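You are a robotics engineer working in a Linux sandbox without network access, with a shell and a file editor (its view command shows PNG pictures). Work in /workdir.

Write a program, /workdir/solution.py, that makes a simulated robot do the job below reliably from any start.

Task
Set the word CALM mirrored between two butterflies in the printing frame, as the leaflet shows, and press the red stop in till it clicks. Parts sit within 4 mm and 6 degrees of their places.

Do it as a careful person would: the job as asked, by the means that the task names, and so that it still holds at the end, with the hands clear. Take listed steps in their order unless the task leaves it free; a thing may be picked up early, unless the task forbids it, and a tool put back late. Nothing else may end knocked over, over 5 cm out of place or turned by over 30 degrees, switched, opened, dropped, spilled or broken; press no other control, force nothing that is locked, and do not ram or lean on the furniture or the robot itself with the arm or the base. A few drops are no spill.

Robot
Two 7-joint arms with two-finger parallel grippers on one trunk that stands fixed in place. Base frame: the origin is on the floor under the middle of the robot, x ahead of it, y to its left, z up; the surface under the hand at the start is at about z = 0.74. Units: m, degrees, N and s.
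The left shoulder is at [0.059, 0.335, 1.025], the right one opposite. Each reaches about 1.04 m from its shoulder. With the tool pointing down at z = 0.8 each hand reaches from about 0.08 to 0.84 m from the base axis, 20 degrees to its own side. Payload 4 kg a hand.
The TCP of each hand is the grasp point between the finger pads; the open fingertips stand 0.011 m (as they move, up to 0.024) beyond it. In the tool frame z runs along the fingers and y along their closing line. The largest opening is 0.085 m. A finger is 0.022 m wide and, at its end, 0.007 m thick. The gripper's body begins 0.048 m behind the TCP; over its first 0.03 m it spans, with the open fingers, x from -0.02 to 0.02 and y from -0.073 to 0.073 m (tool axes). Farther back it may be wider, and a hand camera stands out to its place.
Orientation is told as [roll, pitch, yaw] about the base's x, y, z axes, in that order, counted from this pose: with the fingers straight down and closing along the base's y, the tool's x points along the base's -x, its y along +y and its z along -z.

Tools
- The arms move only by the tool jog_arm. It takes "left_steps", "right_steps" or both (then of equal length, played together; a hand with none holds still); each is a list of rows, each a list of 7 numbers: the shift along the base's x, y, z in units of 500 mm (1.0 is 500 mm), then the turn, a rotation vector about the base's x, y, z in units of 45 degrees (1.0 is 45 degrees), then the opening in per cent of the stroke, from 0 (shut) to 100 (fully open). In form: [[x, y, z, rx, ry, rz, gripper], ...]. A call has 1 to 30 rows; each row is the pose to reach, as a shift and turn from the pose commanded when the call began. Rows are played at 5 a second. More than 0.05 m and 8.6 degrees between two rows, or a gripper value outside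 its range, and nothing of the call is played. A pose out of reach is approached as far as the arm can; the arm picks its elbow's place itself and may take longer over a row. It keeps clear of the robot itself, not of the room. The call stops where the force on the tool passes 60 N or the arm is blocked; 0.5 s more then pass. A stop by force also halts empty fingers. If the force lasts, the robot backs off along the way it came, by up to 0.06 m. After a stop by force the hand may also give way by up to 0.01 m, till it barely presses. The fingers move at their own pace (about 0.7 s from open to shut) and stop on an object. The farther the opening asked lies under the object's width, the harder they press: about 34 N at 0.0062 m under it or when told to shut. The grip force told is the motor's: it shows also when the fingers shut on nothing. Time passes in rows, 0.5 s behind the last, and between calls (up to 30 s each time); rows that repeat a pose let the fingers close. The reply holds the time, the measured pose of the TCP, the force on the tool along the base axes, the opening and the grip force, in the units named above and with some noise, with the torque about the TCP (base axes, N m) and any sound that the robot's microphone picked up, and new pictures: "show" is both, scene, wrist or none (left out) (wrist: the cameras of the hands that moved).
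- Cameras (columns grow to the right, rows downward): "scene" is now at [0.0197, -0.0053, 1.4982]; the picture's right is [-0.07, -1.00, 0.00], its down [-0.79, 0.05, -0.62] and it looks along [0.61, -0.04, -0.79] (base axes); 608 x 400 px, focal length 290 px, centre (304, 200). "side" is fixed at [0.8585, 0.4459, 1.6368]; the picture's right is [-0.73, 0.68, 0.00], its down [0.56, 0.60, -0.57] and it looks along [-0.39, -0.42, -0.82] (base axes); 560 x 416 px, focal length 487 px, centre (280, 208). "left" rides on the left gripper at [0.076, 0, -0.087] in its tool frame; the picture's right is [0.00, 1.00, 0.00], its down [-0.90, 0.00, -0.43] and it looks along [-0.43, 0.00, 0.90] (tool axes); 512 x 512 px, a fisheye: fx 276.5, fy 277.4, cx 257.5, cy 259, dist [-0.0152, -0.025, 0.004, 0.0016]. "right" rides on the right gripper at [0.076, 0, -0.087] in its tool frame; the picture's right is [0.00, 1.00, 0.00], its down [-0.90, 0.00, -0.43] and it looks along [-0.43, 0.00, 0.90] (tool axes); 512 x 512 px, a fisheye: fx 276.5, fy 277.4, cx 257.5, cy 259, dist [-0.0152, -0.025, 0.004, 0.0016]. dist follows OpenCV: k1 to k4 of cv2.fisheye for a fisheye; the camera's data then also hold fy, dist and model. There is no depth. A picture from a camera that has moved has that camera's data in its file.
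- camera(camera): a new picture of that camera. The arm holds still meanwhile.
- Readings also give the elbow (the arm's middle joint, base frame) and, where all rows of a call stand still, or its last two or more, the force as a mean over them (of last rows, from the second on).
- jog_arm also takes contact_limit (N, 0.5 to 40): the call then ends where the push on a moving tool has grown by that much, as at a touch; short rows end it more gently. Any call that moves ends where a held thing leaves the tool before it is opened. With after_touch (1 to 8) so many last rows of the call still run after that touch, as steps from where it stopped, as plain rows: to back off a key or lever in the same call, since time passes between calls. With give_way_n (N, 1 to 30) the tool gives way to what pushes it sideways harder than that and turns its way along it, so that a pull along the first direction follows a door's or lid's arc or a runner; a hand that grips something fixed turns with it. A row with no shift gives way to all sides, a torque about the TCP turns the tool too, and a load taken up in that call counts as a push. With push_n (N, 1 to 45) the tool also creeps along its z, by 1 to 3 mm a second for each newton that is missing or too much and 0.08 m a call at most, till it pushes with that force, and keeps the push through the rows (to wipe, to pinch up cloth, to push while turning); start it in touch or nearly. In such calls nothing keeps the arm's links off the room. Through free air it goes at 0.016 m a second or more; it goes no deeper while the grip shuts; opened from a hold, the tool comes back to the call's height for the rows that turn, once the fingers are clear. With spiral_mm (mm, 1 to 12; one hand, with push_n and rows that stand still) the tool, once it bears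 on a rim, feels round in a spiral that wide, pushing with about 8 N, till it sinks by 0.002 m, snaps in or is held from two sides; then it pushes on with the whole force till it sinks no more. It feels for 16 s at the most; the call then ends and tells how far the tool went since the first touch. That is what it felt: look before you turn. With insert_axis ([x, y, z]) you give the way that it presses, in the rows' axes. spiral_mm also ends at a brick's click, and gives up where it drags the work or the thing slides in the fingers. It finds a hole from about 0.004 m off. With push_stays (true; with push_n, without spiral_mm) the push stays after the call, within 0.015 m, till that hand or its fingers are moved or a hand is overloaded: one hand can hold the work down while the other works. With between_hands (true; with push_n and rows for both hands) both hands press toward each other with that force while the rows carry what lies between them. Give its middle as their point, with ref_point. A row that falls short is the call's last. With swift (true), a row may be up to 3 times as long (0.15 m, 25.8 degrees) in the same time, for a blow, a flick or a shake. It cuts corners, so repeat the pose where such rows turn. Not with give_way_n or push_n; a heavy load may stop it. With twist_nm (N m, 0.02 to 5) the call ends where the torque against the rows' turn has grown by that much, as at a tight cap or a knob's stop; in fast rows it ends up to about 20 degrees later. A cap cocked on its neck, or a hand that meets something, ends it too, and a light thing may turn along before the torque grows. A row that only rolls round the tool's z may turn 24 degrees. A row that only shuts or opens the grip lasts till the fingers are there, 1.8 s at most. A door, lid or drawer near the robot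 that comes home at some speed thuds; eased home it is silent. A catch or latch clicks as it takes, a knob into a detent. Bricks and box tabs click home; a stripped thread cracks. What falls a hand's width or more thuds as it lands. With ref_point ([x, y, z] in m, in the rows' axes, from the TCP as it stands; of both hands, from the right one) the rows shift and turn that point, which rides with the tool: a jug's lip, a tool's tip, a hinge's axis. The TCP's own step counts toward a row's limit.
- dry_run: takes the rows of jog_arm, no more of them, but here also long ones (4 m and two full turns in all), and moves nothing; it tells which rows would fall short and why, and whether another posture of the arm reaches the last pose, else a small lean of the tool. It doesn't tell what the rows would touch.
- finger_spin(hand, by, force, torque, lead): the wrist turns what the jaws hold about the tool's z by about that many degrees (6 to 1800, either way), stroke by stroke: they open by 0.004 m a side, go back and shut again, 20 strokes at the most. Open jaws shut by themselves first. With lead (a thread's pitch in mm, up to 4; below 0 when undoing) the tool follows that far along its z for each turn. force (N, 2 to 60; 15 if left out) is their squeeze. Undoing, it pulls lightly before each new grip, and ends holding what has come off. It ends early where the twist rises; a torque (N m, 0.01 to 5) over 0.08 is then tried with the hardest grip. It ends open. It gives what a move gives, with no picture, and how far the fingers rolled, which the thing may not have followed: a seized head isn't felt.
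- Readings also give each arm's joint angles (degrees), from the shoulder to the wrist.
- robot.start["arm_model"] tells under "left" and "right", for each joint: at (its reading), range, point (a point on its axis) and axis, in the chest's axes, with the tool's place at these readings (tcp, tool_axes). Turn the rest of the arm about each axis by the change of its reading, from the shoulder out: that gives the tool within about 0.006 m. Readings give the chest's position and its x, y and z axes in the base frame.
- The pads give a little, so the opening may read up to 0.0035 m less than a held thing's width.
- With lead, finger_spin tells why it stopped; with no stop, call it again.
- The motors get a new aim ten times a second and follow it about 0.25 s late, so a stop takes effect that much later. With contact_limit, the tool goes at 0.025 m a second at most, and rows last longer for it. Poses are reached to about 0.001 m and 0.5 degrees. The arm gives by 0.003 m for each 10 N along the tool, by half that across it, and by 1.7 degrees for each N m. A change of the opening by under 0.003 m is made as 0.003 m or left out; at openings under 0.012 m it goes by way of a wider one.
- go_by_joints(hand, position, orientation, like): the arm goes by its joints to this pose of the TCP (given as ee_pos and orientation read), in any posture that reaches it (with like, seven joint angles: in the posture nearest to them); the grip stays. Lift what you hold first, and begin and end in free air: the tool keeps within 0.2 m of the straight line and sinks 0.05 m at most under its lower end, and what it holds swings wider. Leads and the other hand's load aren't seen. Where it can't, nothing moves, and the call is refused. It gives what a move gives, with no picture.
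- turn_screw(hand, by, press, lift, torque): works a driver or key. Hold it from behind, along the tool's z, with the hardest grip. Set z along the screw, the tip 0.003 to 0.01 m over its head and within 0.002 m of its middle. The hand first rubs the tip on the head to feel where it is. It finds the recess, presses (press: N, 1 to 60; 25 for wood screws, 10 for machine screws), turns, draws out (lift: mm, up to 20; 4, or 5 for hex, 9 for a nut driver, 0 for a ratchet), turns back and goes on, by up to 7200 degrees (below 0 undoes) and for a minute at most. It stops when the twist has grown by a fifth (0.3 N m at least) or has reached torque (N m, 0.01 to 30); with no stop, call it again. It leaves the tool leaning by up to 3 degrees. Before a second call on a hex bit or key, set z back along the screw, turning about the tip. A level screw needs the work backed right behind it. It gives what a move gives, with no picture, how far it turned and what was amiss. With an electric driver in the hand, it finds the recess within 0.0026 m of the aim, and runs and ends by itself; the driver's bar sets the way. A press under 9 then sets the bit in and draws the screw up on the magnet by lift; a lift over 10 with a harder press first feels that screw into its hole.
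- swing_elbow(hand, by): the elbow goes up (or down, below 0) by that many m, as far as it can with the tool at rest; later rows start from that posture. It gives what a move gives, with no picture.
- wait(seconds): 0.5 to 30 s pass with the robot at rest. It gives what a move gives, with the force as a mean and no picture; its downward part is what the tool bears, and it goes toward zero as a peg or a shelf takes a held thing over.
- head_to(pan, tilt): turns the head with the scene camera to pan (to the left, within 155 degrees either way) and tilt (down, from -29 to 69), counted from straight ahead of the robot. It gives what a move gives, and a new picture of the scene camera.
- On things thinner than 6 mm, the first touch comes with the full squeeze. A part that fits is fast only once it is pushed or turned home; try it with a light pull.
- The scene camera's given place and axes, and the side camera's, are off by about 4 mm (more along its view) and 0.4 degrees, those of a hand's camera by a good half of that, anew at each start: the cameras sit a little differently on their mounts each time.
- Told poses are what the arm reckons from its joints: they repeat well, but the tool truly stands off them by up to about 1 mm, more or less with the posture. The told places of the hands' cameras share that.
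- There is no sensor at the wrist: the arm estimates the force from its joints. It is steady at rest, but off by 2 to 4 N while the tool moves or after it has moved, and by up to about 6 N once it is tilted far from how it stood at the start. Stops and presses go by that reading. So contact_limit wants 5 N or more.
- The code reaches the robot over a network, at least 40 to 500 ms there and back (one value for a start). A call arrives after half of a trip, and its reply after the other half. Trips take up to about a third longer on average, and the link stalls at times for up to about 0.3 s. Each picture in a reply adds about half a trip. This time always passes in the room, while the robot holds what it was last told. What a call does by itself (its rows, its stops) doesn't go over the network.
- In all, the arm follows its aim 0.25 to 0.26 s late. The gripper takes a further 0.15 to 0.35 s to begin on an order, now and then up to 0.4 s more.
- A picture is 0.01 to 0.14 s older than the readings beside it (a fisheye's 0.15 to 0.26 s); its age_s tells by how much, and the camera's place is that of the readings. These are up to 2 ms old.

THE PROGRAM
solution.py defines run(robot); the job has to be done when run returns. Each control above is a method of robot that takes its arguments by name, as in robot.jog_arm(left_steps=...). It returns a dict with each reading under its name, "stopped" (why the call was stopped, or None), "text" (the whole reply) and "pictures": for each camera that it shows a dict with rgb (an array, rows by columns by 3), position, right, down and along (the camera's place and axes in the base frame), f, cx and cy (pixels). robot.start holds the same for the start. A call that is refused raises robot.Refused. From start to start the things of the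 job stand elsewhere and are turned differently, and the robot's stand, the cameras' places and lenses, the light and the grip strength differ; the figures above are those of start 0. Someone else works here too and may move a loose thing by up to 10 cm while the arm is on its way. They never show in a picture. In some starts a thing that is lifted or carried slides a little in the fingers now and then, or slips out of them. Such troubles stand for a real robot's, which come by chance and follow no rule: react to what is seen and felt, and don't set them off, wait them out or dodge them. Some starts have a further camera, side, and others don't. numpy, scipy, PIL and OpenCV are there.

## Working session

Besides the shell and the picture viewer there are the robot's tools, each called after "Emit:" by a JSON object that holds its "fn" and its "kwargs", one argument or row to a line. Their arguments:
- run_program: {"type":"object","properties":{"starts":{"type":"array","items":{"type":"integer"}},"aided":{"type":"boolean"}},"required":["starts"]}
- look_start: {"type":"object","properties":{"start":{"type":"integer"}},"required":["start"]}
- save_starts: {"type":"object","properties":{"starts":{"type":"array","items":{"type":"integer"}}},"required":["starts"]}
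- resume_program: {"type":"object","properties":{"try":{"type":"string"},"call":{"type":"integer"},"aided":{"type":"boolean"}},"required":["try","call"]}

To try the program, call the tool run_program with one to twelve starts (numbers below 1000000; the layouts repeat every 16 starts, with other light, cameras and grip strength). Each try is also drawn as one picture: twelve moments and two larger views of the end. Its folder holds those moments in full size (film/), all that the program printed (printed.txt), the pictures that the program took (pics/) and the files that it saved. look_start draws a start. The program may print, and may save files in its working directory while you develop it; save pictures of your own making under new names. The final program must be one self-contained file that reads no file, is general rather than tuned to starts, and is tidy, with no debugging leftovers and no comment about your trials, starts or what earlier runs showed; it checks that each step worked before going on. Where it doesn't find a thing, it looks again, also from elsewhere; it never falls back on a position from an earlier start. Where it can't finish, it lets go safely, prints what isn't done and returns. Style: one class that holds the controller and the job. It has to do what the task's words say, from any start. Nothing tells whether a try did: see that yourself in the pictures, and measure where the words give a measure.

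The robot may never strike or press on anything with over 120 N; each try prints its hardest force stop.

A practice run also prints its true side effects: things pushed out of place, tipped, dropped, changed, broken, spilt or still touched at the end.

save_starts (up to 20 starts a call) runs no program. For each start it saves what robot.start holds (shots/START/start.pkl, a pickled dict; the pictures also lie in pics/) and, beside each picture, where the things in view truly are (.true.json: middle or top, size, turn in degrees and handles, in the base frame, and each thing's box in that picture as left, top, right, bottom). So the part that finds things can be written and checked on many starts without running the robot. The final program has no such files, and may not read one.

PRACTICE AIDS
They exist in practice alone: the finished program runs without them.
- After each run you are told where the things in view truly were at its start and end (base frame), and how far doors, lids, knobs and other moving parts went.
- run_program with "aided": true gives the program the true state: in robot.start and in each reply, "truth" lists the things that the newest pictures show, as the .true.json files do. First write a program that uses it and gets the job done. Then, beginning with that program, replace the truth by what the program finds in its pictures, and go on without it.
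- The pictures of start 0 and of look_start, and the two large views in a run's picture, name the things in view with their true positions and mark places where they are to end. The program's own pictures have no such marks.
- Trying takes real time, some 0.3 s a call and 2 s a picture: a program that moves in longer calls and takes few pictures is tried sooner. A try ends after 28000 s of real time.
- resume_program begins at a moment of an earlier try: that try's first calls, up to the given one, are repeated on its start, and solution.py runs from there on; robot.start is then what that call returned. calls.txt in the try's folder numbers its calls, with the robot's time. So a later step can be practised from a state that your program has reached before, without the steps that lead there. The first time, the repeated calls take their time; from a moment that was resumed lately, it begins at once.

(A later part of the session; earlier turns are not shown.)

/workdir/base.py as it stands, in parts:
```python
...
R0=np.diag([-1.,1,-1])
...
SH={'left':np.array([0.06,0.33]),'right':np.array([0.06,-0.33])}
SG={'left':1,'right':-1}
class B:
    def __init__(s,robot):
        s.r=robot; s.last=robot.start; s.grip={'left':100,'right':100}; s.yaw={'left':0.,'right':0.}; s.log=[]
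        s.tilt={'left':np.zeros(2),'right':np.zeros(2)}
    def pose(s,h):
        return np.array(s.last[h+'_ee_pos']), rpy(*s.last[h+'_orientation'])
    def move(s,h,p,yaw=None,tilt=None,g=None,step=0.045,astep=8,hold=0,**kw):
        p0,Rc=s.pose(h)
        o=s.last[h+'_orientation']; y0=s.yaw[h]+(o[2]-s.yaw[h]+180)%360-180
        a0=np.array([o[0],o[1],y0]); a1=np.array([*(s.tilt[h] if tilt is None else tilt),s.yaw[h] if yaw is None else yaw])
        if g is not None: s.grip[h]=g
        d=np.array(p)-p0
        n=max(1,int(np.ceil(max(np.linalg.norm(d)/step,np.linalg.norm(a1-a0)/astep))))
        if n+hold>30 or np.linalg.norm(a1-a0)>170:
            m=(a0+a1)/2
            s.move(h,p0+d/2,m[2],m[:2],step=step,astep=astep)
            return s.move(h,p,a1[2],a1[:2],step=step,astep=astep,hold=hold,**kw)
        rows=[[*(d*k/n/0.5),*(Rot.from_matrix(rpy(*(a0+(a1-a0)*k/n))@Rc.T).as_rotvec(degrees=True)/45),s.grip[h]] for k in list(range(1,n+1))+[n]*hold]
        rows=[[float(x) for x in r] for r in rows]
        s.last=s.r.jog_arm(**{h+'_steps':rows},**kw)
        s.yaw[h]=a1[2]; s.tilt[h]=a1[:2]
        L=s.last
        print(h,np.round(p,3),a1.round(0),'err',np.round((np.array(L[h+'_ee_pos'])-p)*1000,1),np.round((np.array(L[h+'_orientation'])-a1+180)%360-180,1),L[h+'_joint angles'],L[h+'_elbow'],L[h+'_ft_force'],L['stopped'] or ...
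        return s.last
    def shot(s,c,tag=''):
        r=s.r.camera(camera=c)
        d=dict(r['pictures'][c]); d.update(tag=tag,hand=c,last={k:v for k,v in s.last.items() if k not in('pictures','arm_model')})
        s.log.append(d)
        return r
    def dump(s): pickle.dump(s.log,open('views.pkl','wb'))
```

View /workdir/v/a.png

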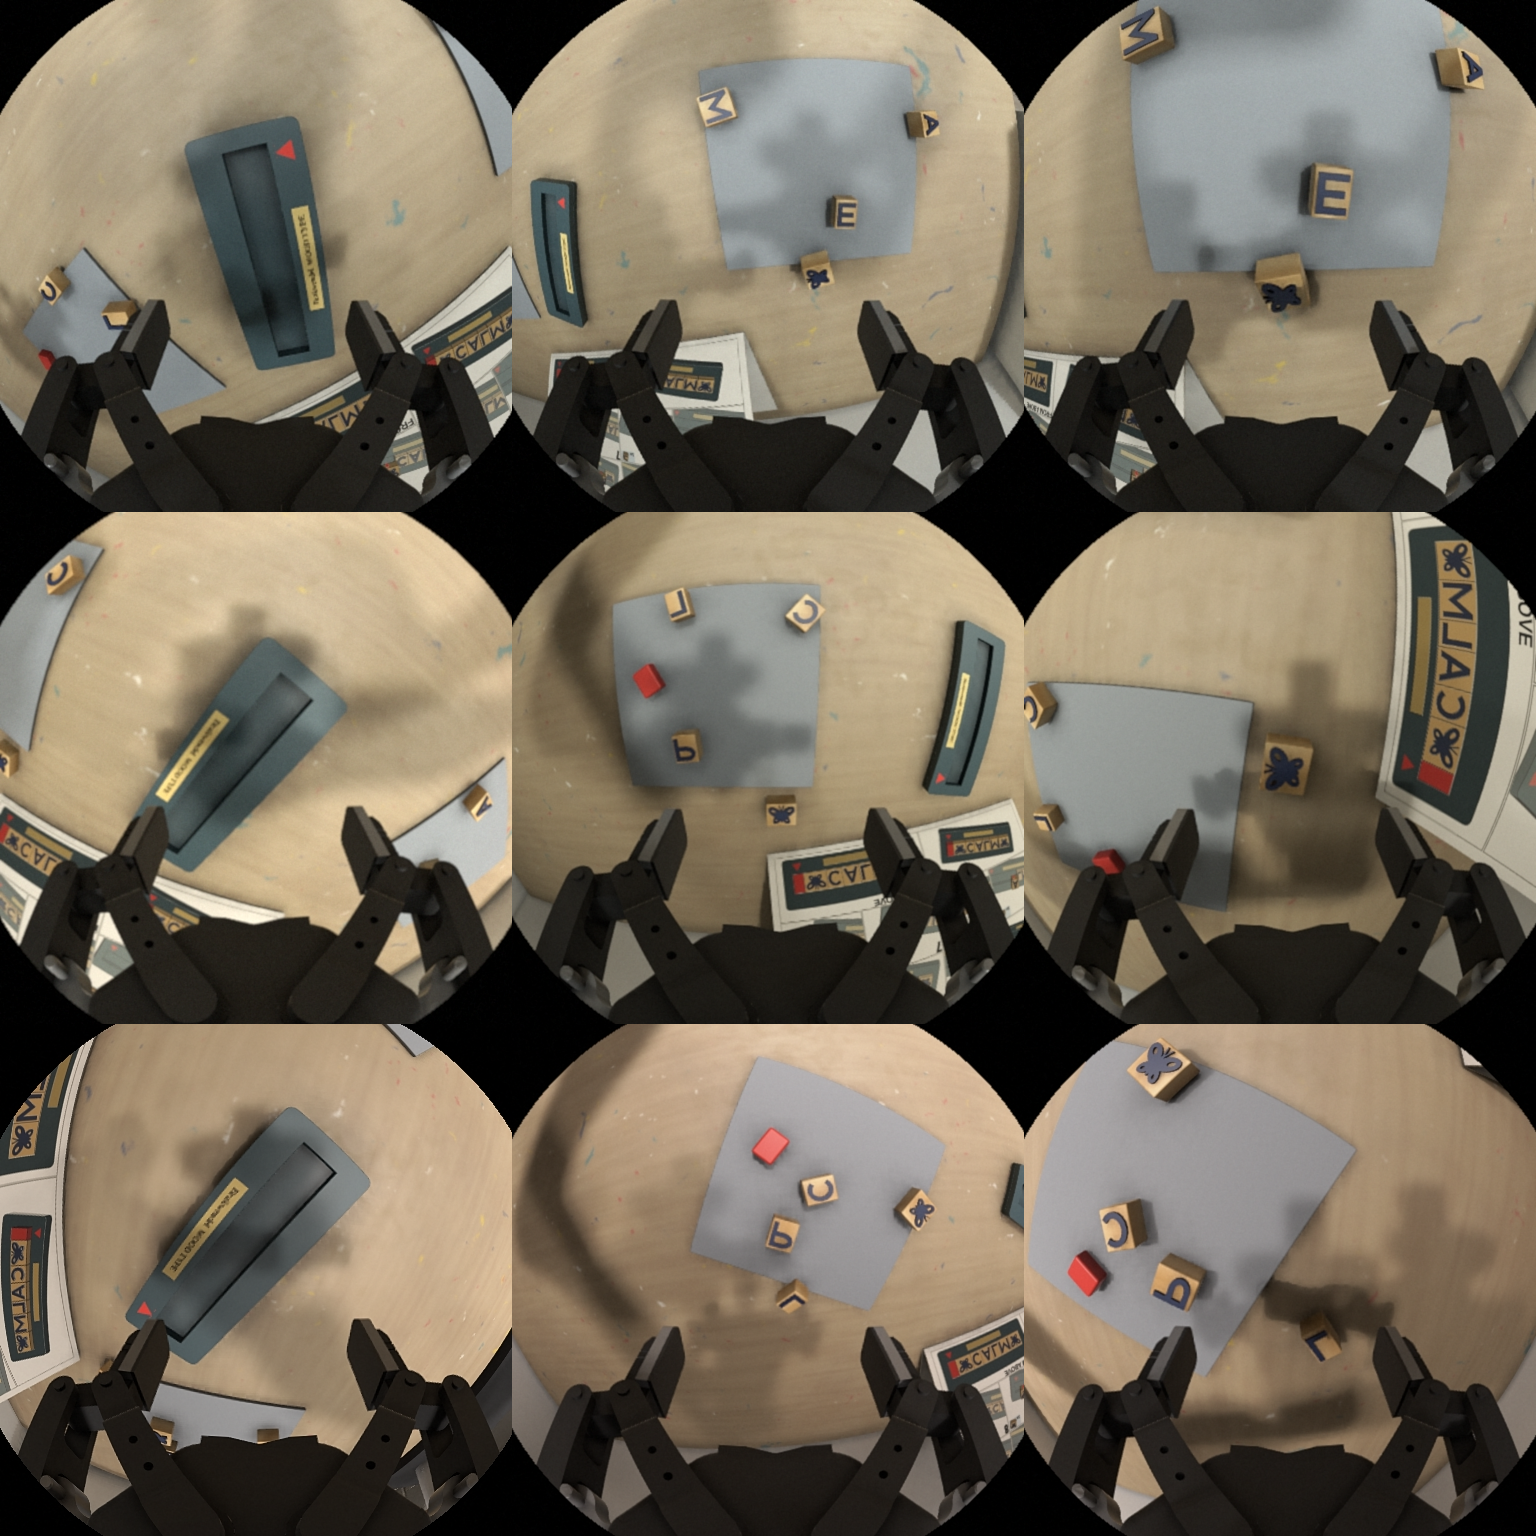

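```bash
cd /workdir; python3 - <<'E'
import pickle,cv2,numpy as np
rows=[]
for s,idx in ((0,(5,)),(14,(20,)),(11,(21,))):
    V=pickle.load(open(f'runs/004_start{s}/views.pkl','rb'))
    for i in idx:
        im=cv2.GaussianBlur(V[i]['rgb'].astype(np.float32),(0,0),0.8)[:380]; L=np.log(im+4)
        a=L[...,0]-L[...,2]; b=L[...,0]-L[...,1]
        f=lambda x,lo,hi:cv2.applyColorMap(np.clip((x-lo)/(hi-lo)*255,0,255).astype(np.uint8),cv2.COLORMAP_TURBO)
        rows.append(np.hstack([V[i]['rgb'][:380,:,::-1],f(a,-0.4,1.2),f(a-2*b,-0.4,0.6)]))
cv2.imwrite('v/a.png',np.vstack(rows))
E
```

```text
(no output)
```

View /workdir/v/a.png

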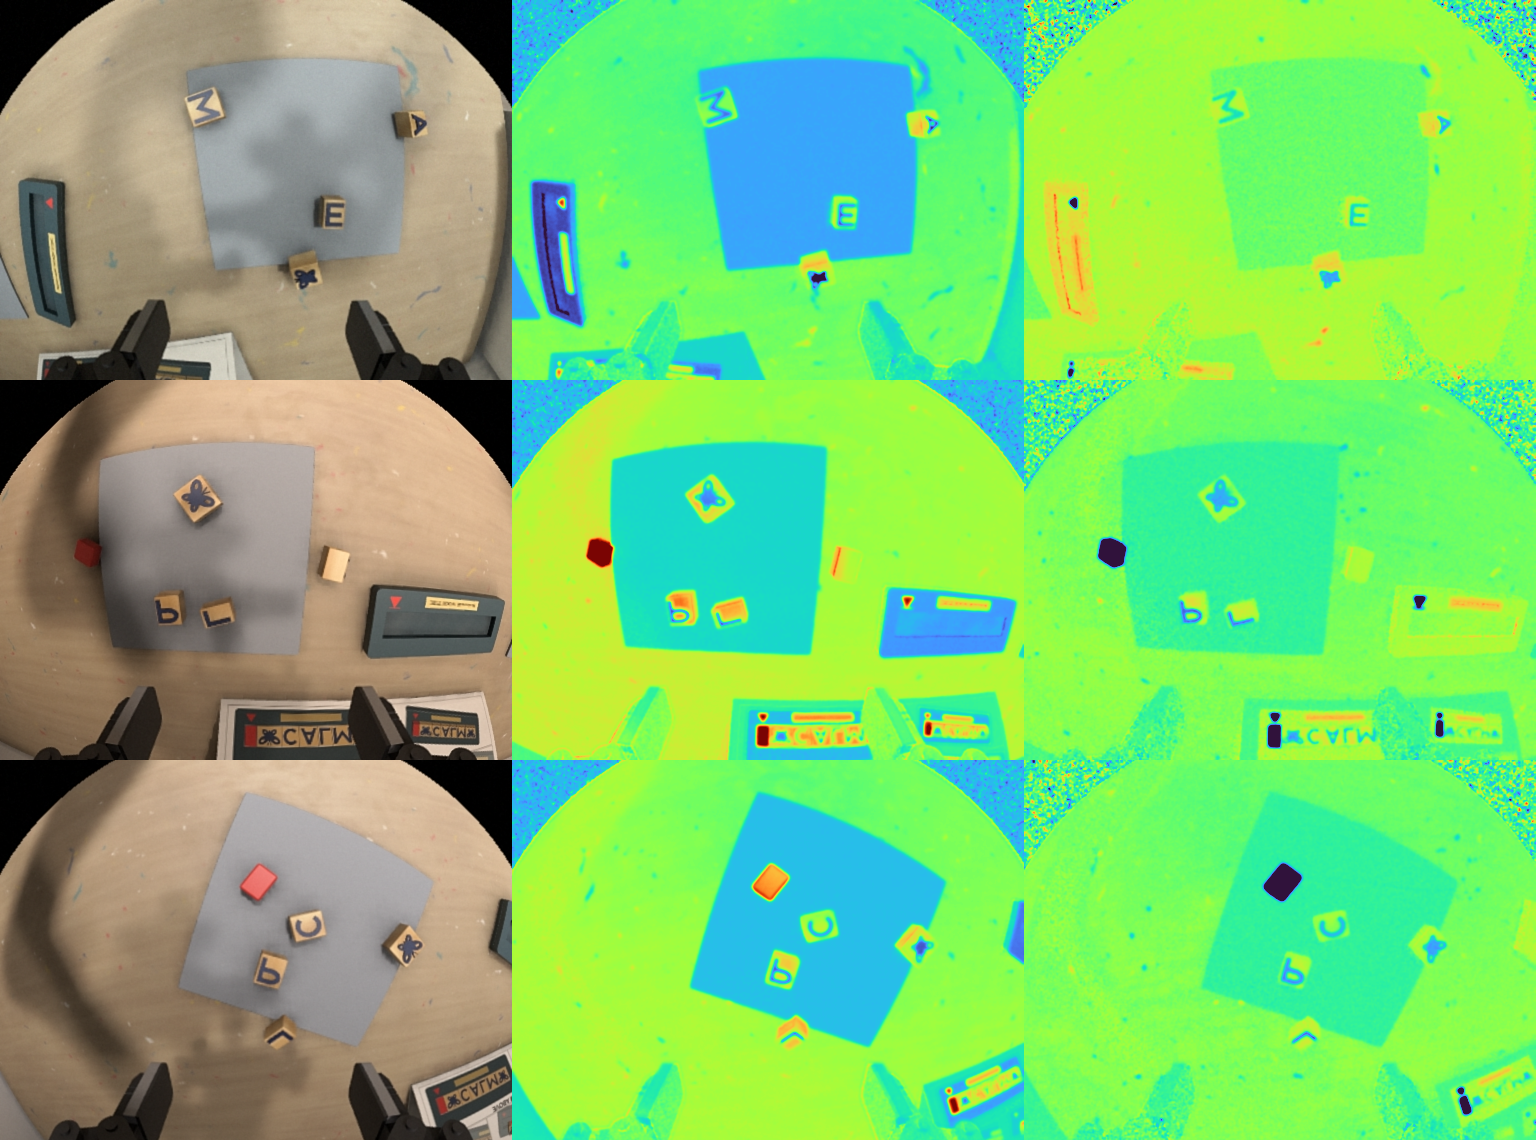

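```bash
cd /workdir; cat > vis0.py <<'E'
import numpy as np, cv2, pickle
from types import SimpleNamespace as NS
from scipy.spatial.transform import Rotation as Rot
def rot(v): return cv2.Rodrigues(np.asarray(v,float))[0]
def rz(d): return rot([0,0,np.radians(d)])
def mkview(d):
    u,_,vt=np.linalg.svd(np.array([d['right'],d['down'],d['along']]).T)
    v=NS(p0=np.array(d['position']),R0=u@vt,f=np.array([d['f'],d.get('fy',d['f'])]),c=np.array([d['cx'],d['cy']]),dist=d.get('dist'),img=d['rgb'].astype(np.float32),hand=d.get('hand'),tag=d.get('tag'),d=d)
    v.p,v.R=v.p0,v.R0
    return v
def mount(v,m):
    v.p=v.p0+v.R0@m[:3]; v.R=v.R0@rot(m[3:6])
def project(v,P):
    q=(P-v.p)@v.R
    if v.dist is None: return v.c+v.f*q[...,:2]/np.maximum(q[...,2:],1e-6)
    r=np.hypot(q[...,0],q[...,1])+1e-12; t=np.arctan2(r,q[...,2]); t2=t*t; k=v.dist
    return v.c+v.f*q[...,:2]*(t*(1+t2*(k[0]+t2*(k[1]+t2*(k[2]+t2*k[3]))))/r)[...,None]
def sample(img,u,mode=cv2.INTER_LINEAR):
    u=u.astype(np.float32)
    return cv2.remap(img,u[...,0],u[...,1],mode,borderMode=cv2.BORDER_REPLICATE)
def plane(v,o,ex,ey,w,h,res,img=None):
    a,b=np.meshgrid((np.arange(w)-(w-1)/2)*res,(np.arange(h)-(h-1)/2)*res)
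    return sample(v.img if img is None else img,project(v,np.array(o)+a[...,None]*ex-b[...,None]*ey),cv2.INTER_CUBIC)
def save(f,rgb): cv2.imwrite(f,np.clip(rgb[:,:,::-1],0,255).astype(np.uint8))
def free(u):
    x,y=u[...,0],u[...,1]
    return (np.hypot(x-257.5,y-259)<262)&(x>4)&(x<507)&(y>4)&((y<288)|((abs(x-257)<75)&(y<400)))
def load(run): return [mkview(d) for d in pickle.load(open(f'runs/{run}/views.pkl','rb'))]
def truth(s):
    import json,glob
    th={}
    for f in glob.glob(f'shots/{s%16}/pics/*.true.json'):
        for t in json.load(open(f))['things']: th[(t['name'],tuple(t['centre']))]=t
    return list(th.values())
E
cat > fitframe.py <<'E'
from vis0 import *
from scipy.optimize import least_squares
names='L W sl0 sl1 sw0 sw1 dep lx0 lx1 ly0 ly1 tx ty0 ty1 tw'.split()
g0=np.array([109,40,-94.2,94.2,-15.5,15.5,9.5,-45,45,-32.5,-20.3,85.8,-31,-18.5,7.2])
def model(g):
    d=dict(zip(names,g)); g=lambda k:d[k]
    segs=[]
    def rect(x0,x1,y0,y1,z,tag,m=2):
        segs.extend([((x0+m,y0,z),(x1-m,y0,z),tag),((x1,y0+m,z),(x1,y1-m,z),tag),((x1-m,y1,z),(x0+m,y1,z),tag),((x0,y1-m,z),(x0,y0+m,z),tag)])
    rect(-g('L'),g('L'),-g('W'),g('W'),0,'out',8)
    rect(g('sl0'),g('sl1'),g('sw0'),g('sw1'),0,'slot')
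    rect(g('sl0'),g('sl1'),g('sw0'),g('sw1'),-g('dep'),'floor')
    rect(g('lx0'),g('lx1'),g('ly0'),g('ly1'),0,'lab',1)
    a,b,c=(g('tx')-g('tw'),g('ty0'),0),(g('tx')+g('tw'),g('ty0'),0),(g('tx'),g('ty1'),0)
    segs+=[(a,b,'tri'),(b,c,'tri'),(c,a,'tri')]
    P=[];T=[];tag=[]
    for i,(a,b,t) in enumerate(segs):
        a=np.array(a);b=np.array(b);n=40 if i%2==0 and t!='tri' else 10
        s=(np.arange(n)+1)/(n+1)
        P.append(a+s[:,None]*(b-a));T.append(np.tile((b-a)/np.linalg.norm(b-a),(n,1)));tag+=[t]*n
    return np.vstack(P)/1000,np.vstack(T),np.array(tag)
W={'out':[-1,0,0.3],'slot':[-.6,-.6,-.6],'floor':[.6,.6,.6],'lab':[.7,.7,0],'tri':[1,-.7,0]}
def measure(v,P,T,tag,rad,fine):
    u=project(v,P);out=np.cross(T,[0,0,1]);t=project(v,P+T*1e-4)-u;t/=np.linalg.norm(t,axis=1)[:,None];n=np.c_[-t[:,1],t[:,0]]
    n*=np.sign(((project(v,P+out*1e-4)-u)*n).sum(1))[:,None]
    face=((v.p-P)*out).sum(1)/np.linalg.norm(v.p-P,axis=1)
    ok=free(u)
    ok[np.isin(tag,['floor','slot'])&((face>-0.28)|(not fine))]=False
    ok[(tag=='out')&(face>-0.05)]=False
    s=np.arange(-rad-1,rad+1.01,0.25)
    prof=sum(sample(v.img,u[:,None]+n[:,None]*s[None,:,None]+k*t[:,None],cv2.INTER_CUBIC) for k in (-1,0,1))/3
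    prof=(prof*np.array([W[k] for k in tag])[:,None]).sum(2)
    prof=cv2.GaussianBlur(prof,(0,1),2.0)
    gr=prof[:,:-4]-prof[:,4:]; ss=s[2:-2]
    k=gr.argmax(1); ok&=(k>0)&(k<len(ss)-1)&(gr.max(1)>4); k=np.clip(k,1,len(ss)-2); i=np.arange(len(k))
    a,b,cc=gr[i,k-1],gr[i,k],gr[i,k+1]
    return ok,n,u+n*(ss[k]+0.25*0.5*(a-cc)/(a-2*b+cc-1e-9))[:,None]
if __name__=='__main__':
  out={}
  for s in (0,14,2,11):
    V=load(f'004_start{s}'); fr=[t for t in truth(s) if t['name']=='printing frame'][0]
    for h in ('left','right'):
        vs=[v for v in V if v.hand==h and v.tag=='frame']
        x0=np.r_[np.array(fr['centre'])*1000+[0,0,10],fr['yaw'],np.zeros(6),g0,np.zeros(3*len(vs))]; x=x0.copy()
        def setx(x):
            for i,v in enumerate(vs): mount(v,np.r_[x[4:7]/1000,np.radians(x[7:10])]); v.p=v.p+x[25+3*i:28+3*i]/1000
            P,T,tag=model(x[10:25]); R=rz(x[3]); return P@R.T+x[:3]/1000,T@R.T,tag
        for it,rad in enumerate([12,8,5,3,2,2]):
            P,T,tag=setx(x); obs=[measure(v,P,T,tag,rad,it>=3) for v in vs]
            pri=np.r_[3,3,3,2,3,3,5,.4,.4,.4,[0.02 if it<3 else 0.1]*2,[0.02 if it<3 else 3]*13,[0.1]*(3*len(vs))]
            def res(x):
                P,_,_=setx(x)
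                return np.concatenate([(((project(v,P)-m)*n).sum(1))[ok]/0.3 for v,(ok,n,m) in zip(vs,obs)]+[(x-x0)/pri])
            r=least_squares(res,x,loss='soft_l1',max_nfev=8);x=r.x
        np.set_printoptions(precision=2,suppress=True,linewidth=200)
        print(s,h,len(r.fun),round(np.median(abs(r.fun))*0.3,3),(x-x0)[:4],x[4:10],'kin',abs(x[25:]).max().round(2)); print('     ',x[10:25])
        out[s,h]=np.r_[x[4:7]/1000,np.radians(x[7:10])]
  pickle.dump(out,open('mounts.pkl','wb'))
E
time python3 fitframe.py
```

```text
0 left 1360 0.089 [-0.07  0.25  0.29 -0.21] [ 0.71 -0.54 -3.52 -0.13 -0.26 -0.17] kin 0.34
      [109.03  39.83 -93.98  93.72 -15.28  15.5    8.95 -45.51  45.03 -34.36 -21.98  85.9  -32.37 -19.71   7.45]
0 right 1260 0.084 [ 1.24 -0.08 -0.45  0.08] [-0.62  0.19  1.61 -0.43  0.17 -0.39] kin 0.59
      [109.03  39.73 -93.93  94.15 -15.21  15.49   9.25 -45.13  45.28 -34.04 -21.75  86.02 -31.93 -19.38   7.26]
14 left 1369 0.081 [-0.3   0.78  0.81 -0.25] [-0.35  0.79  1.71 -0.44  0.17 -0.05] kin 0.37
      [109.03  39.9  -94.01  94.09 -15.5   15.35   9.06 -45.23  45.25 -33.96 -21.64  86.13 -31.97 -19.33   7.33]
14 right 1350 0.08 [-0.32  0.66 -0.04 -0.75] [ 1.46 -1.87  5.73 -0.11  0.1   0.48] kin 0.41
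      [109.03  39.83 -94.09  94.13 -15.5   15.29   9.23 -45.06  45.34 -34.11 -21.86  86.3  -32.12 -19.07   7.21]
2 left 1199 0.086 [-0.75 -0.42  1.97  0.19] [ 0.68  2.37 -7.19 -0.08  0.38 -0.08] kin 0.38
      [109.17  39.65 -93.97  93.99 -15.15  15.14   8.49 -45.09  45.89 -34.36 -21.78  86.79 -32.49 -18.01   7.8 ]
2 right 1230 0.083 [-0.53 -1.42 -1.39 -0.1 ] [-2.45  1.53 -2.33  0.11 -0.03  0.34] kin 0.2
      [109.03  39.76 -93.85  93.96 -15.21  15.26   8.8  -45.13  45.51 -34.35 -21.89  86.44 -32.59 -18.59   7.68]
11 left 1285 0.087 [-0.2   0.41  0.08 -0.46] [ 0.16  1.81 -1.88 -0.14 -0.02  0.21] kin 0.48
      [109.03  39.76 -94.06  94.07 -15.27  15.51   9.3  -44.98  45.26 -34.17 -21.97  86.35 -32.34 -19.49   7.54]
11 right 1357 0.094 [ 0.18 -0.31 -0.34 -0.44] [-1.96 -1.29 -2.32 -0.11  0.17 -0.16] kin 0.67
      [109.03  39.87 -94.01  94.05 -15.29  15.5    9.03 -45.24  45.23 -34.47 -22.09  86.18 -32.58 -19.59   7.54]
real	0m9.837s
user	0m16.309s
sys	0m0.639s
```

```bash
cd /workdir; cat > t1.py <<'E'
from vis0 import *
M=pickle.load(open('mounts.pkl','rb'))
R0=np.diag([-1.,1,-1])
def rpy(r,p,y): return Rot.from_euler('xyz',[r,p,y],degrees=True).as_matrix()@R0
ims=[]
for s,h,i in ((0,'right',24),(11,'left',9),(14,'left',9)):
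    v=load(f'004_start{s}')[i]; mount(v,M[s,h]); L=v.d['last']
    p=np.array(L[h+'_ee_pos']);R=rpy(*L[h+'_orientation']); g=L[h+'_finger_gap']
    print(R.T@(v.p0-p),Rot.from_matrix(R.T@v.R0).as_matrix().round(4).T.tolist(),g)
    im=cv2.resize(v.img,None,fx=5,fy=5,interpolation=cv2.INTER_CUBIC); im=255*(np.clip(im,0,255)/255)**0.6; im=im.astype(np.uint8).copy()
    for sg in (1,-1):
        for x in (-.011,.011):
            for y in (g/2,g/2+.007):
                for z in (.011,-.026):
                    u=project(v,p+R@[x,sg*y,z]); cv2.circle(im,tuple(((u+.5)*5-.5).round().astype(int)),2,(255,0,0),-1)
    ims.append(im[280*5:380*5,100*5:410*5])
save('v/a.png',np.vstack(ims))
E
python3 t1.py
```

```text
[ 0.07530312  0.00105087 -0.08649547] [[0.0011, 1.0, 0.0001], [-0.9034, 0.0011, -0.4289], [-0.4289, 0.0004, 0.9034]] 0.0853
[ 0.07584999  0.00014848 -0.08716775] [[0.0003, 1.0, 0.0015], [-0.9021, 0.0009, -0.4315], [-0.4315, -0.0012, 0.9021]] 0.0851
[ 0.07585999 -0.00016162 -0.08726532] [[0.0003, 1.0, 0.0007], [-0.9031, 0.0006, -0.4294], [-0.4294, -0.0005, 0.9031]] 0.0851
```

View /workdir/v/a.png

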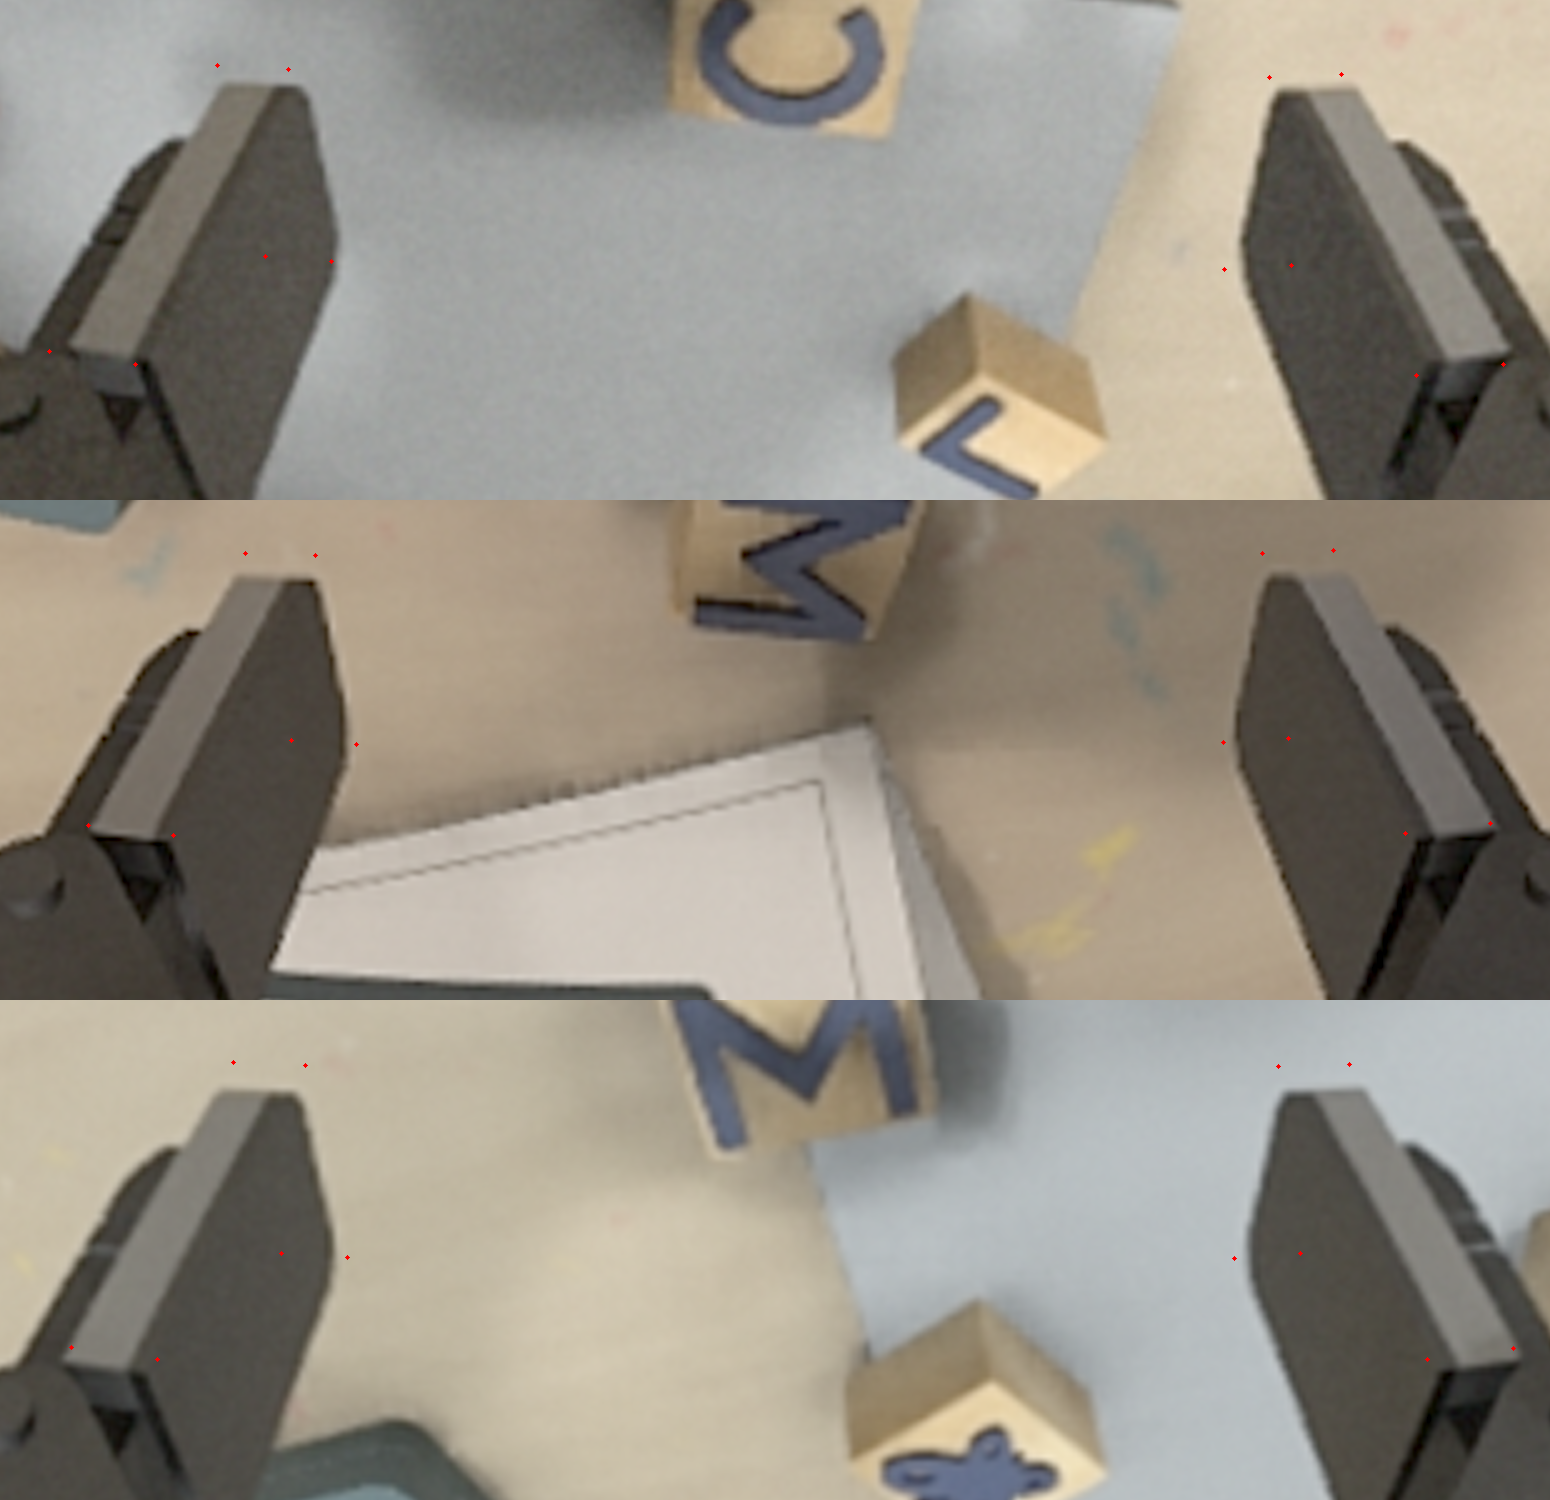

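```bash
cd /workdir; sed -i "s/^        print(h,np.round(p,3)/        if s.verbose: print(h,np.round(p,3)/; s/^class B:/class B:\n    verbose=False/" base.py; cat base.py > solution.py; cat >> solution.py <<'E'
def run(robot):
    b=B(robot); h='right'
    f=open('log.txt','w')
    def pr(tag,r): print(tag,r['time'],r[h+'_ee_pos'],r[h+'_orientation'],r[h+'_ft_force'],r[h+'_finger_gap'],r['stopped'],file=f)
    pr('move',b.move(h,[0.45,-0.2,0.83],-60,hold=2))
    print(b.last['text'],file=f)
    for i in range(3): pr('wait',robot.wait(seconds=0.5))
    r=robot.camera(camera=h); print(list(r),r['pictures'][h]['position'],file=f)
    for i in range(4): pr('hold',robot.jog_arm(right_steps=[[0,0,0,0,0,0,100]]))
    for i in range(5): pr('x+.3',robot.jog_arm(right_steps=[[0.0006,0,0,0,0,0,100]]))
    for i in range(5): pr('x-.3',robot.jog_arm(right_steps=[[-0.0006,0,0,0,0,0,100]]))
    for i in range(4): pr('z-5',robot.jog_arm(right_steps=[[0,0,-0.01,0,0,0,100]]))
    for i in range(4): pr('z+5',robot.jog_arm(right_steps=[[0,0,0.01,0,0,0,100]]))
    for i in range(3): pr('z-5c',robot.jog_arm(right_steps=[[0,0,-0.01,0,0,0,100]],contact_limit=6))
    for i in range(3): pr('yaw.3',robot.jog_arm(right_steps=[[0,0,0,0,0,0.3/45,100]]))
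    for g in (70,55,45,35,20,0):
        b.last=robot.jog_arm(right_steps=[[0,0,0,0,0,0,g]]*3); pr('g%d'%g,b.last); b.shot(h,'g%d'%g)
    for g in (0,20,35,50,70,100):
        b.move(h,[0.45,-0.2,0.78],g=g,hold=4)
        pr('touch%d'%g,b.move(h,[0.45,-0.2,0.745],contact_limit=6,step=0.002))
        b.last=robot.wait(seconds=1); pr('wait',b.last)
    b.move(h,[0.45,-0.2,0.85])
    b.dump(); f.close()
E
```

```text
(no output)
```

Emit:
{"fn": "run_program", "kwargs": {
  "starts": [14]
}}

```text
start 14: the program ran to its end; ended at 86 s after 64 calls; force stops 0; side effects: none; picture: runs/005_start14/film.png
truly, at the start (base frame, m): printing frame middle [0.63, -0.07, 0.75], turned -86.0 degrees; butterfly ornament middle [0.609, 0.137, 0.758], turned -160.0 degrees; letter m block middle [0.52, 0.14, 0.758], turned 81.0 degrees; letter l block middle [0.634, -0.338, 0.758], turned 17.0 degrees; letter a block middle [0.59, 0.312, 0.758], turned -49.0 degrees; letter c block middle [0.579, -0.228, 0.752], turned 82.0 degrees; butterfly ornament middle [0.524, -0.358, 0.758], turned 36.0 degrees; end stop middle [0.57, -0.486, 0.751], turned -89.0 degrees; sorts board middle [0.575, -0.362, 0.743], turned -89.0 degrees; letter p block middle [0.63, -0.387, 0.758], turned -85.0 degrees; wood type leaflet middle [0.842, -0.126, 0.873], turned -89.0 degrees; type board middle [0.582, 0.236, 0.743], turned -97.0 degrees; letter e block middle [0.634, 0.249, 0.758], turned -102.0 degrees
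truly, at the end (base frame, m): printing frame middle [0.63, -0.07, 0.75], turned -86.0 degrees; butterfly ornament middle [0.609, 0.137, 0.758], turned -160.0 degrees; letter m block middle [0.52, 0.14, 0.758], turned 81.0 degrees; letter l block middle [0.634, -0.338, 0.758], turned 17.0 degrees; letter a block middle [0.59, 0.312, 0.758], turned -49.0 degrees; letter c block middle [0.579, -0.228, 0.752], turned 82.0 degrees; butterfly ornament middle [0.524, -0.358, 0.758], turned 36.0 degrees; end stop middle [0.57, -0.486, 0.751], turned -89.0 degrees; sorts board middle [0.575, -0.362, 0.743], turned -89.0 degrees; letter p block middle [0.63, -0.387, 0.758], turned -85.0 degrees; type board middle [0.582, 0.236, 0.743], turned -97.0 degrees; letter e block middle [0.634, 0.249, 0.758], turned -102.0 degrees; wood type leaflet middle [0.842, -0.126, 0.873], turned -89.0 degrees
```

```bash
cd /workdir; cat runs/005*/log.txt
```

```text
move 2.7 [0.4495, -0.2001, 0.8299] [-0.1, 0.1, -59.9] [0.7, 1.0, 0.2] 0.0851 None
time: 2.7
left_ee_pos: [0.4192, 0.1892, 1.078]
left_orientation: [0.0, 0.0, 0.1]
left_ft_force: [-0.8, -0.4, 0.5]
left_mean force: [-0.77, -0.43, 0.58]
left_ft_torque: [0.06, -0.11, 0.02]
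left_finger_gap: 0.0851
left_grip_force: 0.1
left_joint angles: [-2.3, 12.5, -29.7, 88.2, 6.3, 81.0, 152.1]
left_elbow: [0.1481, 0.3401, 1.4361]
right_ee_pos: [0.4495, -0.2001, 0.8299]
right_orientation: [-0.1, 0.1, -59.9]
right_ft_force: [0.7, 1.0, 0.2]
right_mean force: [1.19, 1.32, -0.37]
right_ft_torque: [-0.12, 0.09, -0.02]
right_finger_gap: 0.0851
right_grip_force: 0.0
right_joint angles: [0.9, 33.7, -24.6, 110.0, 20.6, 40.8, 82.4]
right_elbow: [0.2909, -0.3319, 1.376]
right joints allow a turn about the tool's z of: [340.0, -140.0]
chest position: [0.0001, 0.0001, 1.0246]
chest axes: [[1.0, 0.0, 0.0], [0.0, 1.0, 0.0], [0.0, 0.0, 1.0]]
head pan, tilt: [-8.2, 52.4]
wait 3.9 [0.4496, -0.2002, 0.83] [-0.1, 0.1, -59.9] [0.7, 1.0, 0.3] 0.0851 None
wait 5.1 [0.4496, -0.2002, 0.83] [-0.1, 0.1, -59.9] [0.9, 1.1, 0.3] 0.0851 None
wait 6.3 [0.4496, -0.2002, 0.83] [-0.1, 0.1, -59.9] [0.8, 1.0, 0.3] 0.0851 None
['stopped', 'text', 'taken', 'pictures'] [ 0.4112 -0.134   0.9166]
hold 7.5 [0.4496, -0.2002, 0.83] [-0.1, 0.1, -59.9] [0.8, 1.1, 0.4] 0.0851 None
hold 8.4 [0.4496, -0.2002, 0.83] [-0.1, 0.1, -59.9] [0.8, 1.1, 0.4] 0.0851 None
hold 9.3 [0.4496, -0.2002, 0.83] [-0.1, 0.1, -59.9] [0.7, 1.0, 0.4] 0.0851 None
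hold 10.3 [0.4496, -0.2002, 0.83] [-0.1, 0.1, -59.9] [0.7, 1.0, 0.3] 0.0851 None
x+.3 11.2 [0.4506, -0.2003, 0.83] [-0.1, 0.1, -59.9] [-0.2, 1.9, -0.6] 0.0851 None
x+.3 12.1 [0.4506, -0.2003, 0.83] [-0.1, 0.1, -59.9] [-0.3, 1.9, -0.7] 0.0851 None
x+.3 13.0 [0.4506, -0.2003, 0.83] [-0.1, 0.1, -59.9] [-0.3, 1.9, -0.7] 0.0851 None
x+.3 13.9 [0.4512, -0.2003, 0.83] [-0.1, 0.1, -59.9] [0.1, 1.5, -0.1] 0.0851 None
x+.3 14.8 [0.451, -0.2001, 0.8302] [-0.1, 0.1, -59.9] [0.2, 2.2, -0.3] 0.0851 None
x-.3 15.7 [0.4509, -0.2001, 0.8302] [-0.1, 0.1, -59.9] [0.2, 2.2, -0.3] 0.0851 None
x-.3 16.6 [0.4509, -0.2001, 0.8302] [-0.1, 0.1, -59.9] [0.4, 2.2, -0.3] 0.0851 None
x-.3 17.5 [0.4509, -0.2001, 0.8302] [-0.1, 0.1, -59.9] [0.2, 2.2, -0.3] 0.0851 None
x-.3 18.4 [0.4504, -0.2, 0.8302] [-0.1, 0.1, -59.9] [0.4, 0.9, 0.4] 0.0851 None
x-.3 19.4 [0.4504, -0.2001, 0.8302] [-0.1, 0.1, -59.9] [0.3, 0.8, 0.3] 0.0851 None
z-5 20.3 [0.4494, -0.2001, 0.8251] [-0.2, 0.1, -59.9] [1.7, 1.9, -0.5] 0.0851 None
z-5 21.2 [0.4499, -0.2001, 0.8197] [-0.1, 0.1, -59.9] [0.8, 0.6, -0.4] 0.0851 None
z-5 22.1 [0.4498, -0.2, 0.8149] [-0.1, 0.1, -59.9] [0.6, 0.9, -1.1] 0.0851 None
z-5 23.0 [0.4499, -0.1998, 0.81] [-0.1, 0.1, -59.9] [1.6, 2.2, -0.6] 0.0851 None
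z+5 23.9 [0.4501, -0.2003, 0.8151] [-0.1, 0.1, -59.9] [0.7, 1.9, -0.4] 0.0851 None
z+5 24.8 [0.4502, -0.2, 0.8203] [0.0, 0.1, -59.9] [2.0, 1.1, -1.7] 0.0851 None
z+5 25.7 [0.4495, -0.2003, 0.8248] [-0.2, 0.1, -59.9] [2.0, 1.4, -1.8] 0.0851 None
z+5 26.6 [0.4504, -0.2002, 0.8302] [-0.1, 0.1, -59.9] [0.7, 1.7, -0.3] 0.0851 None
z-5c 27.6 [0.4493, -0.2002, 0.825] [-0.2, 0.1, -59.9] [1.3, 1.7, -0.9] 0.0851 None
z-5c 28.5 [0.4494, -0.1998, 0.82] [-0.1, 0.1, -59.9] [-0.1, 1.9, 0.3] 0.0851 None
z-5c 29.4 [0.45, -0.2002, 0.8151] [-0.2, 0.1, -59.9] [1.0, 2.1, 0.1] 0.0851 None
yaw.3 30.3 [0.4501, -0.2001, 0.8152] [-0.1, 0.1, -59.9] [1.1, 2.0, 0.0] 0.0851 None
yaw.3 31.2 [0.4502, -0.2002, 0.8153] [-0.1, 0.1, -59.4] [1.0, 1.1, -0.6] 0.0851 None
yaw.3 32.1 [0.4501, -0.2001, 0.8152] [-0.1, 0.1, -59.4] [0.9, 1.2, -0.6] 0.0851 None
g70 34.0 [0.4501, -0.2001, 0.8152] [-0.1, 0.1, -58.9] [1.9, 1.6, -0.7] 0.0592 None
g55 36.0 [0.4501, -0.2001, 0.8152] [-0.1, 0.1, -58.9] [1.8, 1.7, -0.6] 0.0472 None
g45 38.1 [0.4501, -0.2001, 0.8152] [-0.1, 0.1, -58.9] [1.9, 1.7, -0.6] 0.0381 None
g35 40.1 [0.4501, -0.2001, 0.8152] [-0.1, 0.1, -58.9] [1.9, 1.6, -0.7] 0.0301 None
g20 42.1 [0.4501, -0.2001, 0.8152] [-0.1, 0.1, -58.9] [1.9, 1.7, -0.7] 0.0173 None
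g0 44.2 [0.4501, -0.2001, 0.8152] [-0.1, 0.1, -58.9] [1.9, 1.7, -0.6] 0.0 None
touch0 49.1 [0.4498, -0.1997, 0.7638] [0.0, 0.0, -60.3] [0.6, 1.2, -0.3] 0.0 stopped in row 11 (right hand): the force on the tool changed by as much as was asked; the commanded pose now lies on the row's line, as far along as the tool got
wait 50.8 [0.45, -0.1999, 0.7638] [0.1, 0.0, -60.3] [0.9, 1.1, -0.9] 0.0 None
touch20 55.2 [0.4503, -0.2004, 0.7642] [0.0, 0.0, -59.8] [2.1, 1.1, 0.7] 0.0168 stopped in row 10 (right hand): the force on the tool changed by as much as was asked; the commanded pose now lies on the row's line, as far along as the tool got
wait 56.9 [0.4503, -0.2004, 0.7643] [0.0, 0.0, -59.8] [2.0, 1.2, 0.3] 0.0168 None
touch35 61.4 [0.45, -0.2005, 0.7635] [-0.1, 0.0, -60.1] [1.1, 2.4, 0.7] 0.0301 stopped in row 10 (right hand): the force on the tool changed by as much as was asked; the commanded pose now lies on the row's line, as far along as the tool got
wait 63.1 [0.4501, -0.2005, 0.7635] [-0.1, 0.0, -60.1] [1.1, 2.4, 0.5] 0.0301 None
touch50 67.8 [0.4505, -0.1999, 0.762] [-0.1, 0.0, -60.1] [0.9, 1.1, 1.5] 0.0429 stopped in row 11 (right hand): the force on the tool changed by as much as was asked; the commanded pose now lies on the row's line, as far along as the tool got
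wait 69.5 [0.4506, -0.1999, 0.762] [-0.1, 0.0, -60.1] [1.1, 1.3, 1.1] 0.0429 None
touch70 74.7 [0.4497, -0.1997, 0.7588] [0.0, 0.0, -60.1] [0.5, 2.6, 1.0] 0.06 stopped in row 14 (right hand): the force on the tool changed by as much as was asked; the commanded pose now lies on the row's line, as far along as the tool got
wait 76.4 [0.4499, -0.1998, 0.7589] [0.1, 0.0, -60.0] [0.5, 2.5, 0.6] 0.06 None
touch100 82.5 [0.4509, -0.1995, 0.7506] [0.0, 0.0, -60.0] [3.0, 1.8, -1.1] 0.0851 stopped in row 18 (right hand): the force on the tool changed by as much as was asked; the commanded pose now lies on the row's line, as far along as the tool got
wait 84.2 [0.4509, -0.1996, 0.7507] [0.0, 0.0, -60.1] [2.8, 2.0, -1.5] 0.0851 None
```

```bash
cd /workdir; cat base.py > solution.py; cat >> solution.py <<'E'
def run(robot):
    b=B(robot)
    T=robot.start['truth']
    fr=[t for t in T if t['name']=='printing frame'][0]; c=np.array(fr['centre'])
    for h in SG: b.move(h,[0.38,SG[h]*0.36,1.0],0)
    for h in SG:
        def az(p): return np.degrees(np.arctan2(p[1]-SH[h][1],p[0]-SH[h][0]))
        def clamp(p,r=0.71):
            d=np.array(p[:2])-SH[h]; n=np.linalg.norm(d); return np.r_[SH[h]+d*min(1,r/n),p[2]]
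        p=clamp([c[0]-0.02,c[1],0.86],0.67)
        for tw,pit in ((0,0),(0,20),(70,0),(140,0),(70,-20)):
            b.move(h,p,az(p)+SG[h]*tw,(0,pit),hold=2); b.shot(h,'frame')
        b.move(h,p+[-0.03,0,0.06],0,(0,0))
        for t in T:
            if t['size'][0]<0.05 and (t['centre'][1]>c[1])==(h=='left') and t['tilt']==0:
                q=np.array(t['centre'])
                for tw,off,z in ((0,0.,.81),(60,-0.076,.80),(100,-0.076,.80),(130,-0.076,.80),(160,-0.076,.80),(200,-0.076,.80),(120,0,.81)):
                    y=az(q)+SG[h]*tw
                    p=clamp(np.r_[q[:2]-off*np.array([np.cos(np.radians(y)),np.sin(np.radians(y))]),z])
                    b.move(h,p,y,(0,0),hold=2); b.shot(h,t['name'])
                b.move(h,[p[0],p[1],0.83],y)
        b.move(h,[p[0]-0.03,p[1],0.92],0)
        b.move(h,[0.38,SG[h]*0.36,1.0],0)
    b.dump()
E
```

```text
(no output)
```

Emit:
{"fn": "run_program", "kwargs": {
  "starts": [13],
  "aided": true
}}

```text
start 13: the program ran to its end; ended at 227 s after 148 calls; force stops 0; side effects: none; picture: runs/006_start13/film.png
truly, at the start (base frame, m): printing frame middle [0.609, -0.038, 0.75], turned -111.0 degrees; butterfly ornament middle [0.676, 0.178, 0.758], turned -114.0 degrees; letter m block middle [0.624, 0.261, 0.758], turned 53.0 degrees; letter l block middle [0.551, -0.338, 0.758], turned -7.0 degrees; letter a block middle [0.614, 0.352, 0.758], turned 100.0 degrees; letter c block middle [0.641, -0.354, 0.758], turned -68.0 degrees; butterfly ornament middle [0.545, -0.217, 0.758], turned 104.0 degrees; end stop middle [0.605, -0.431, 0.751], turned -116.0 degrees; sorts board middle [0.64, -0.308, 0.743], turned -91.0 degrees; type board middle [0.641, 0.271, 0.743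], turned -85.0 degrees; letter p block middle [0.694, -0.334, 0.758], turned -87.0 degrees; letter e block middle [0.689, 0.295, 0.758], turned -90.0 degrees; wood type leaflet middle [0.884, -0.114, 0.873], turned -94.0 degrees
truly, at the end (base frame, m): printing frame middle [0.609, -0.038, 0.75], turned -111.0 degrees; butterfly ornament middle [0.676, 0.178, 0.758], turned -114.0 degrees; letter m block middle [0.624, 0.261, 0.758], turned 53.0 degrees; letter l block middle [0.551, -0.338, 0.758], turned -7.0 degrees; letter a block middle [0.614, 0.352, 0.758], turned 100.0 degrees; letter c block middle [0.641, -0.354, 0.758], turned -68.0 degrees; butterfly ornament middle [0.545, -0.217, 0.758], turned 104.0 degrees; end stop middle [0.605, -0.431, 0.751], turned -116.0 degrees; sorts board middle [0.64, -0.308, 0.743], turned -91.0 degrees; type board middle [0.641, 0.271, 0.743], turned -85.0 degrees; letter e block middle [0.689, 0.295, 0.758], turned -90.0 degrees; letter p block middle [0.694, -0.334, 0.758], turned -87.0 degrees
```

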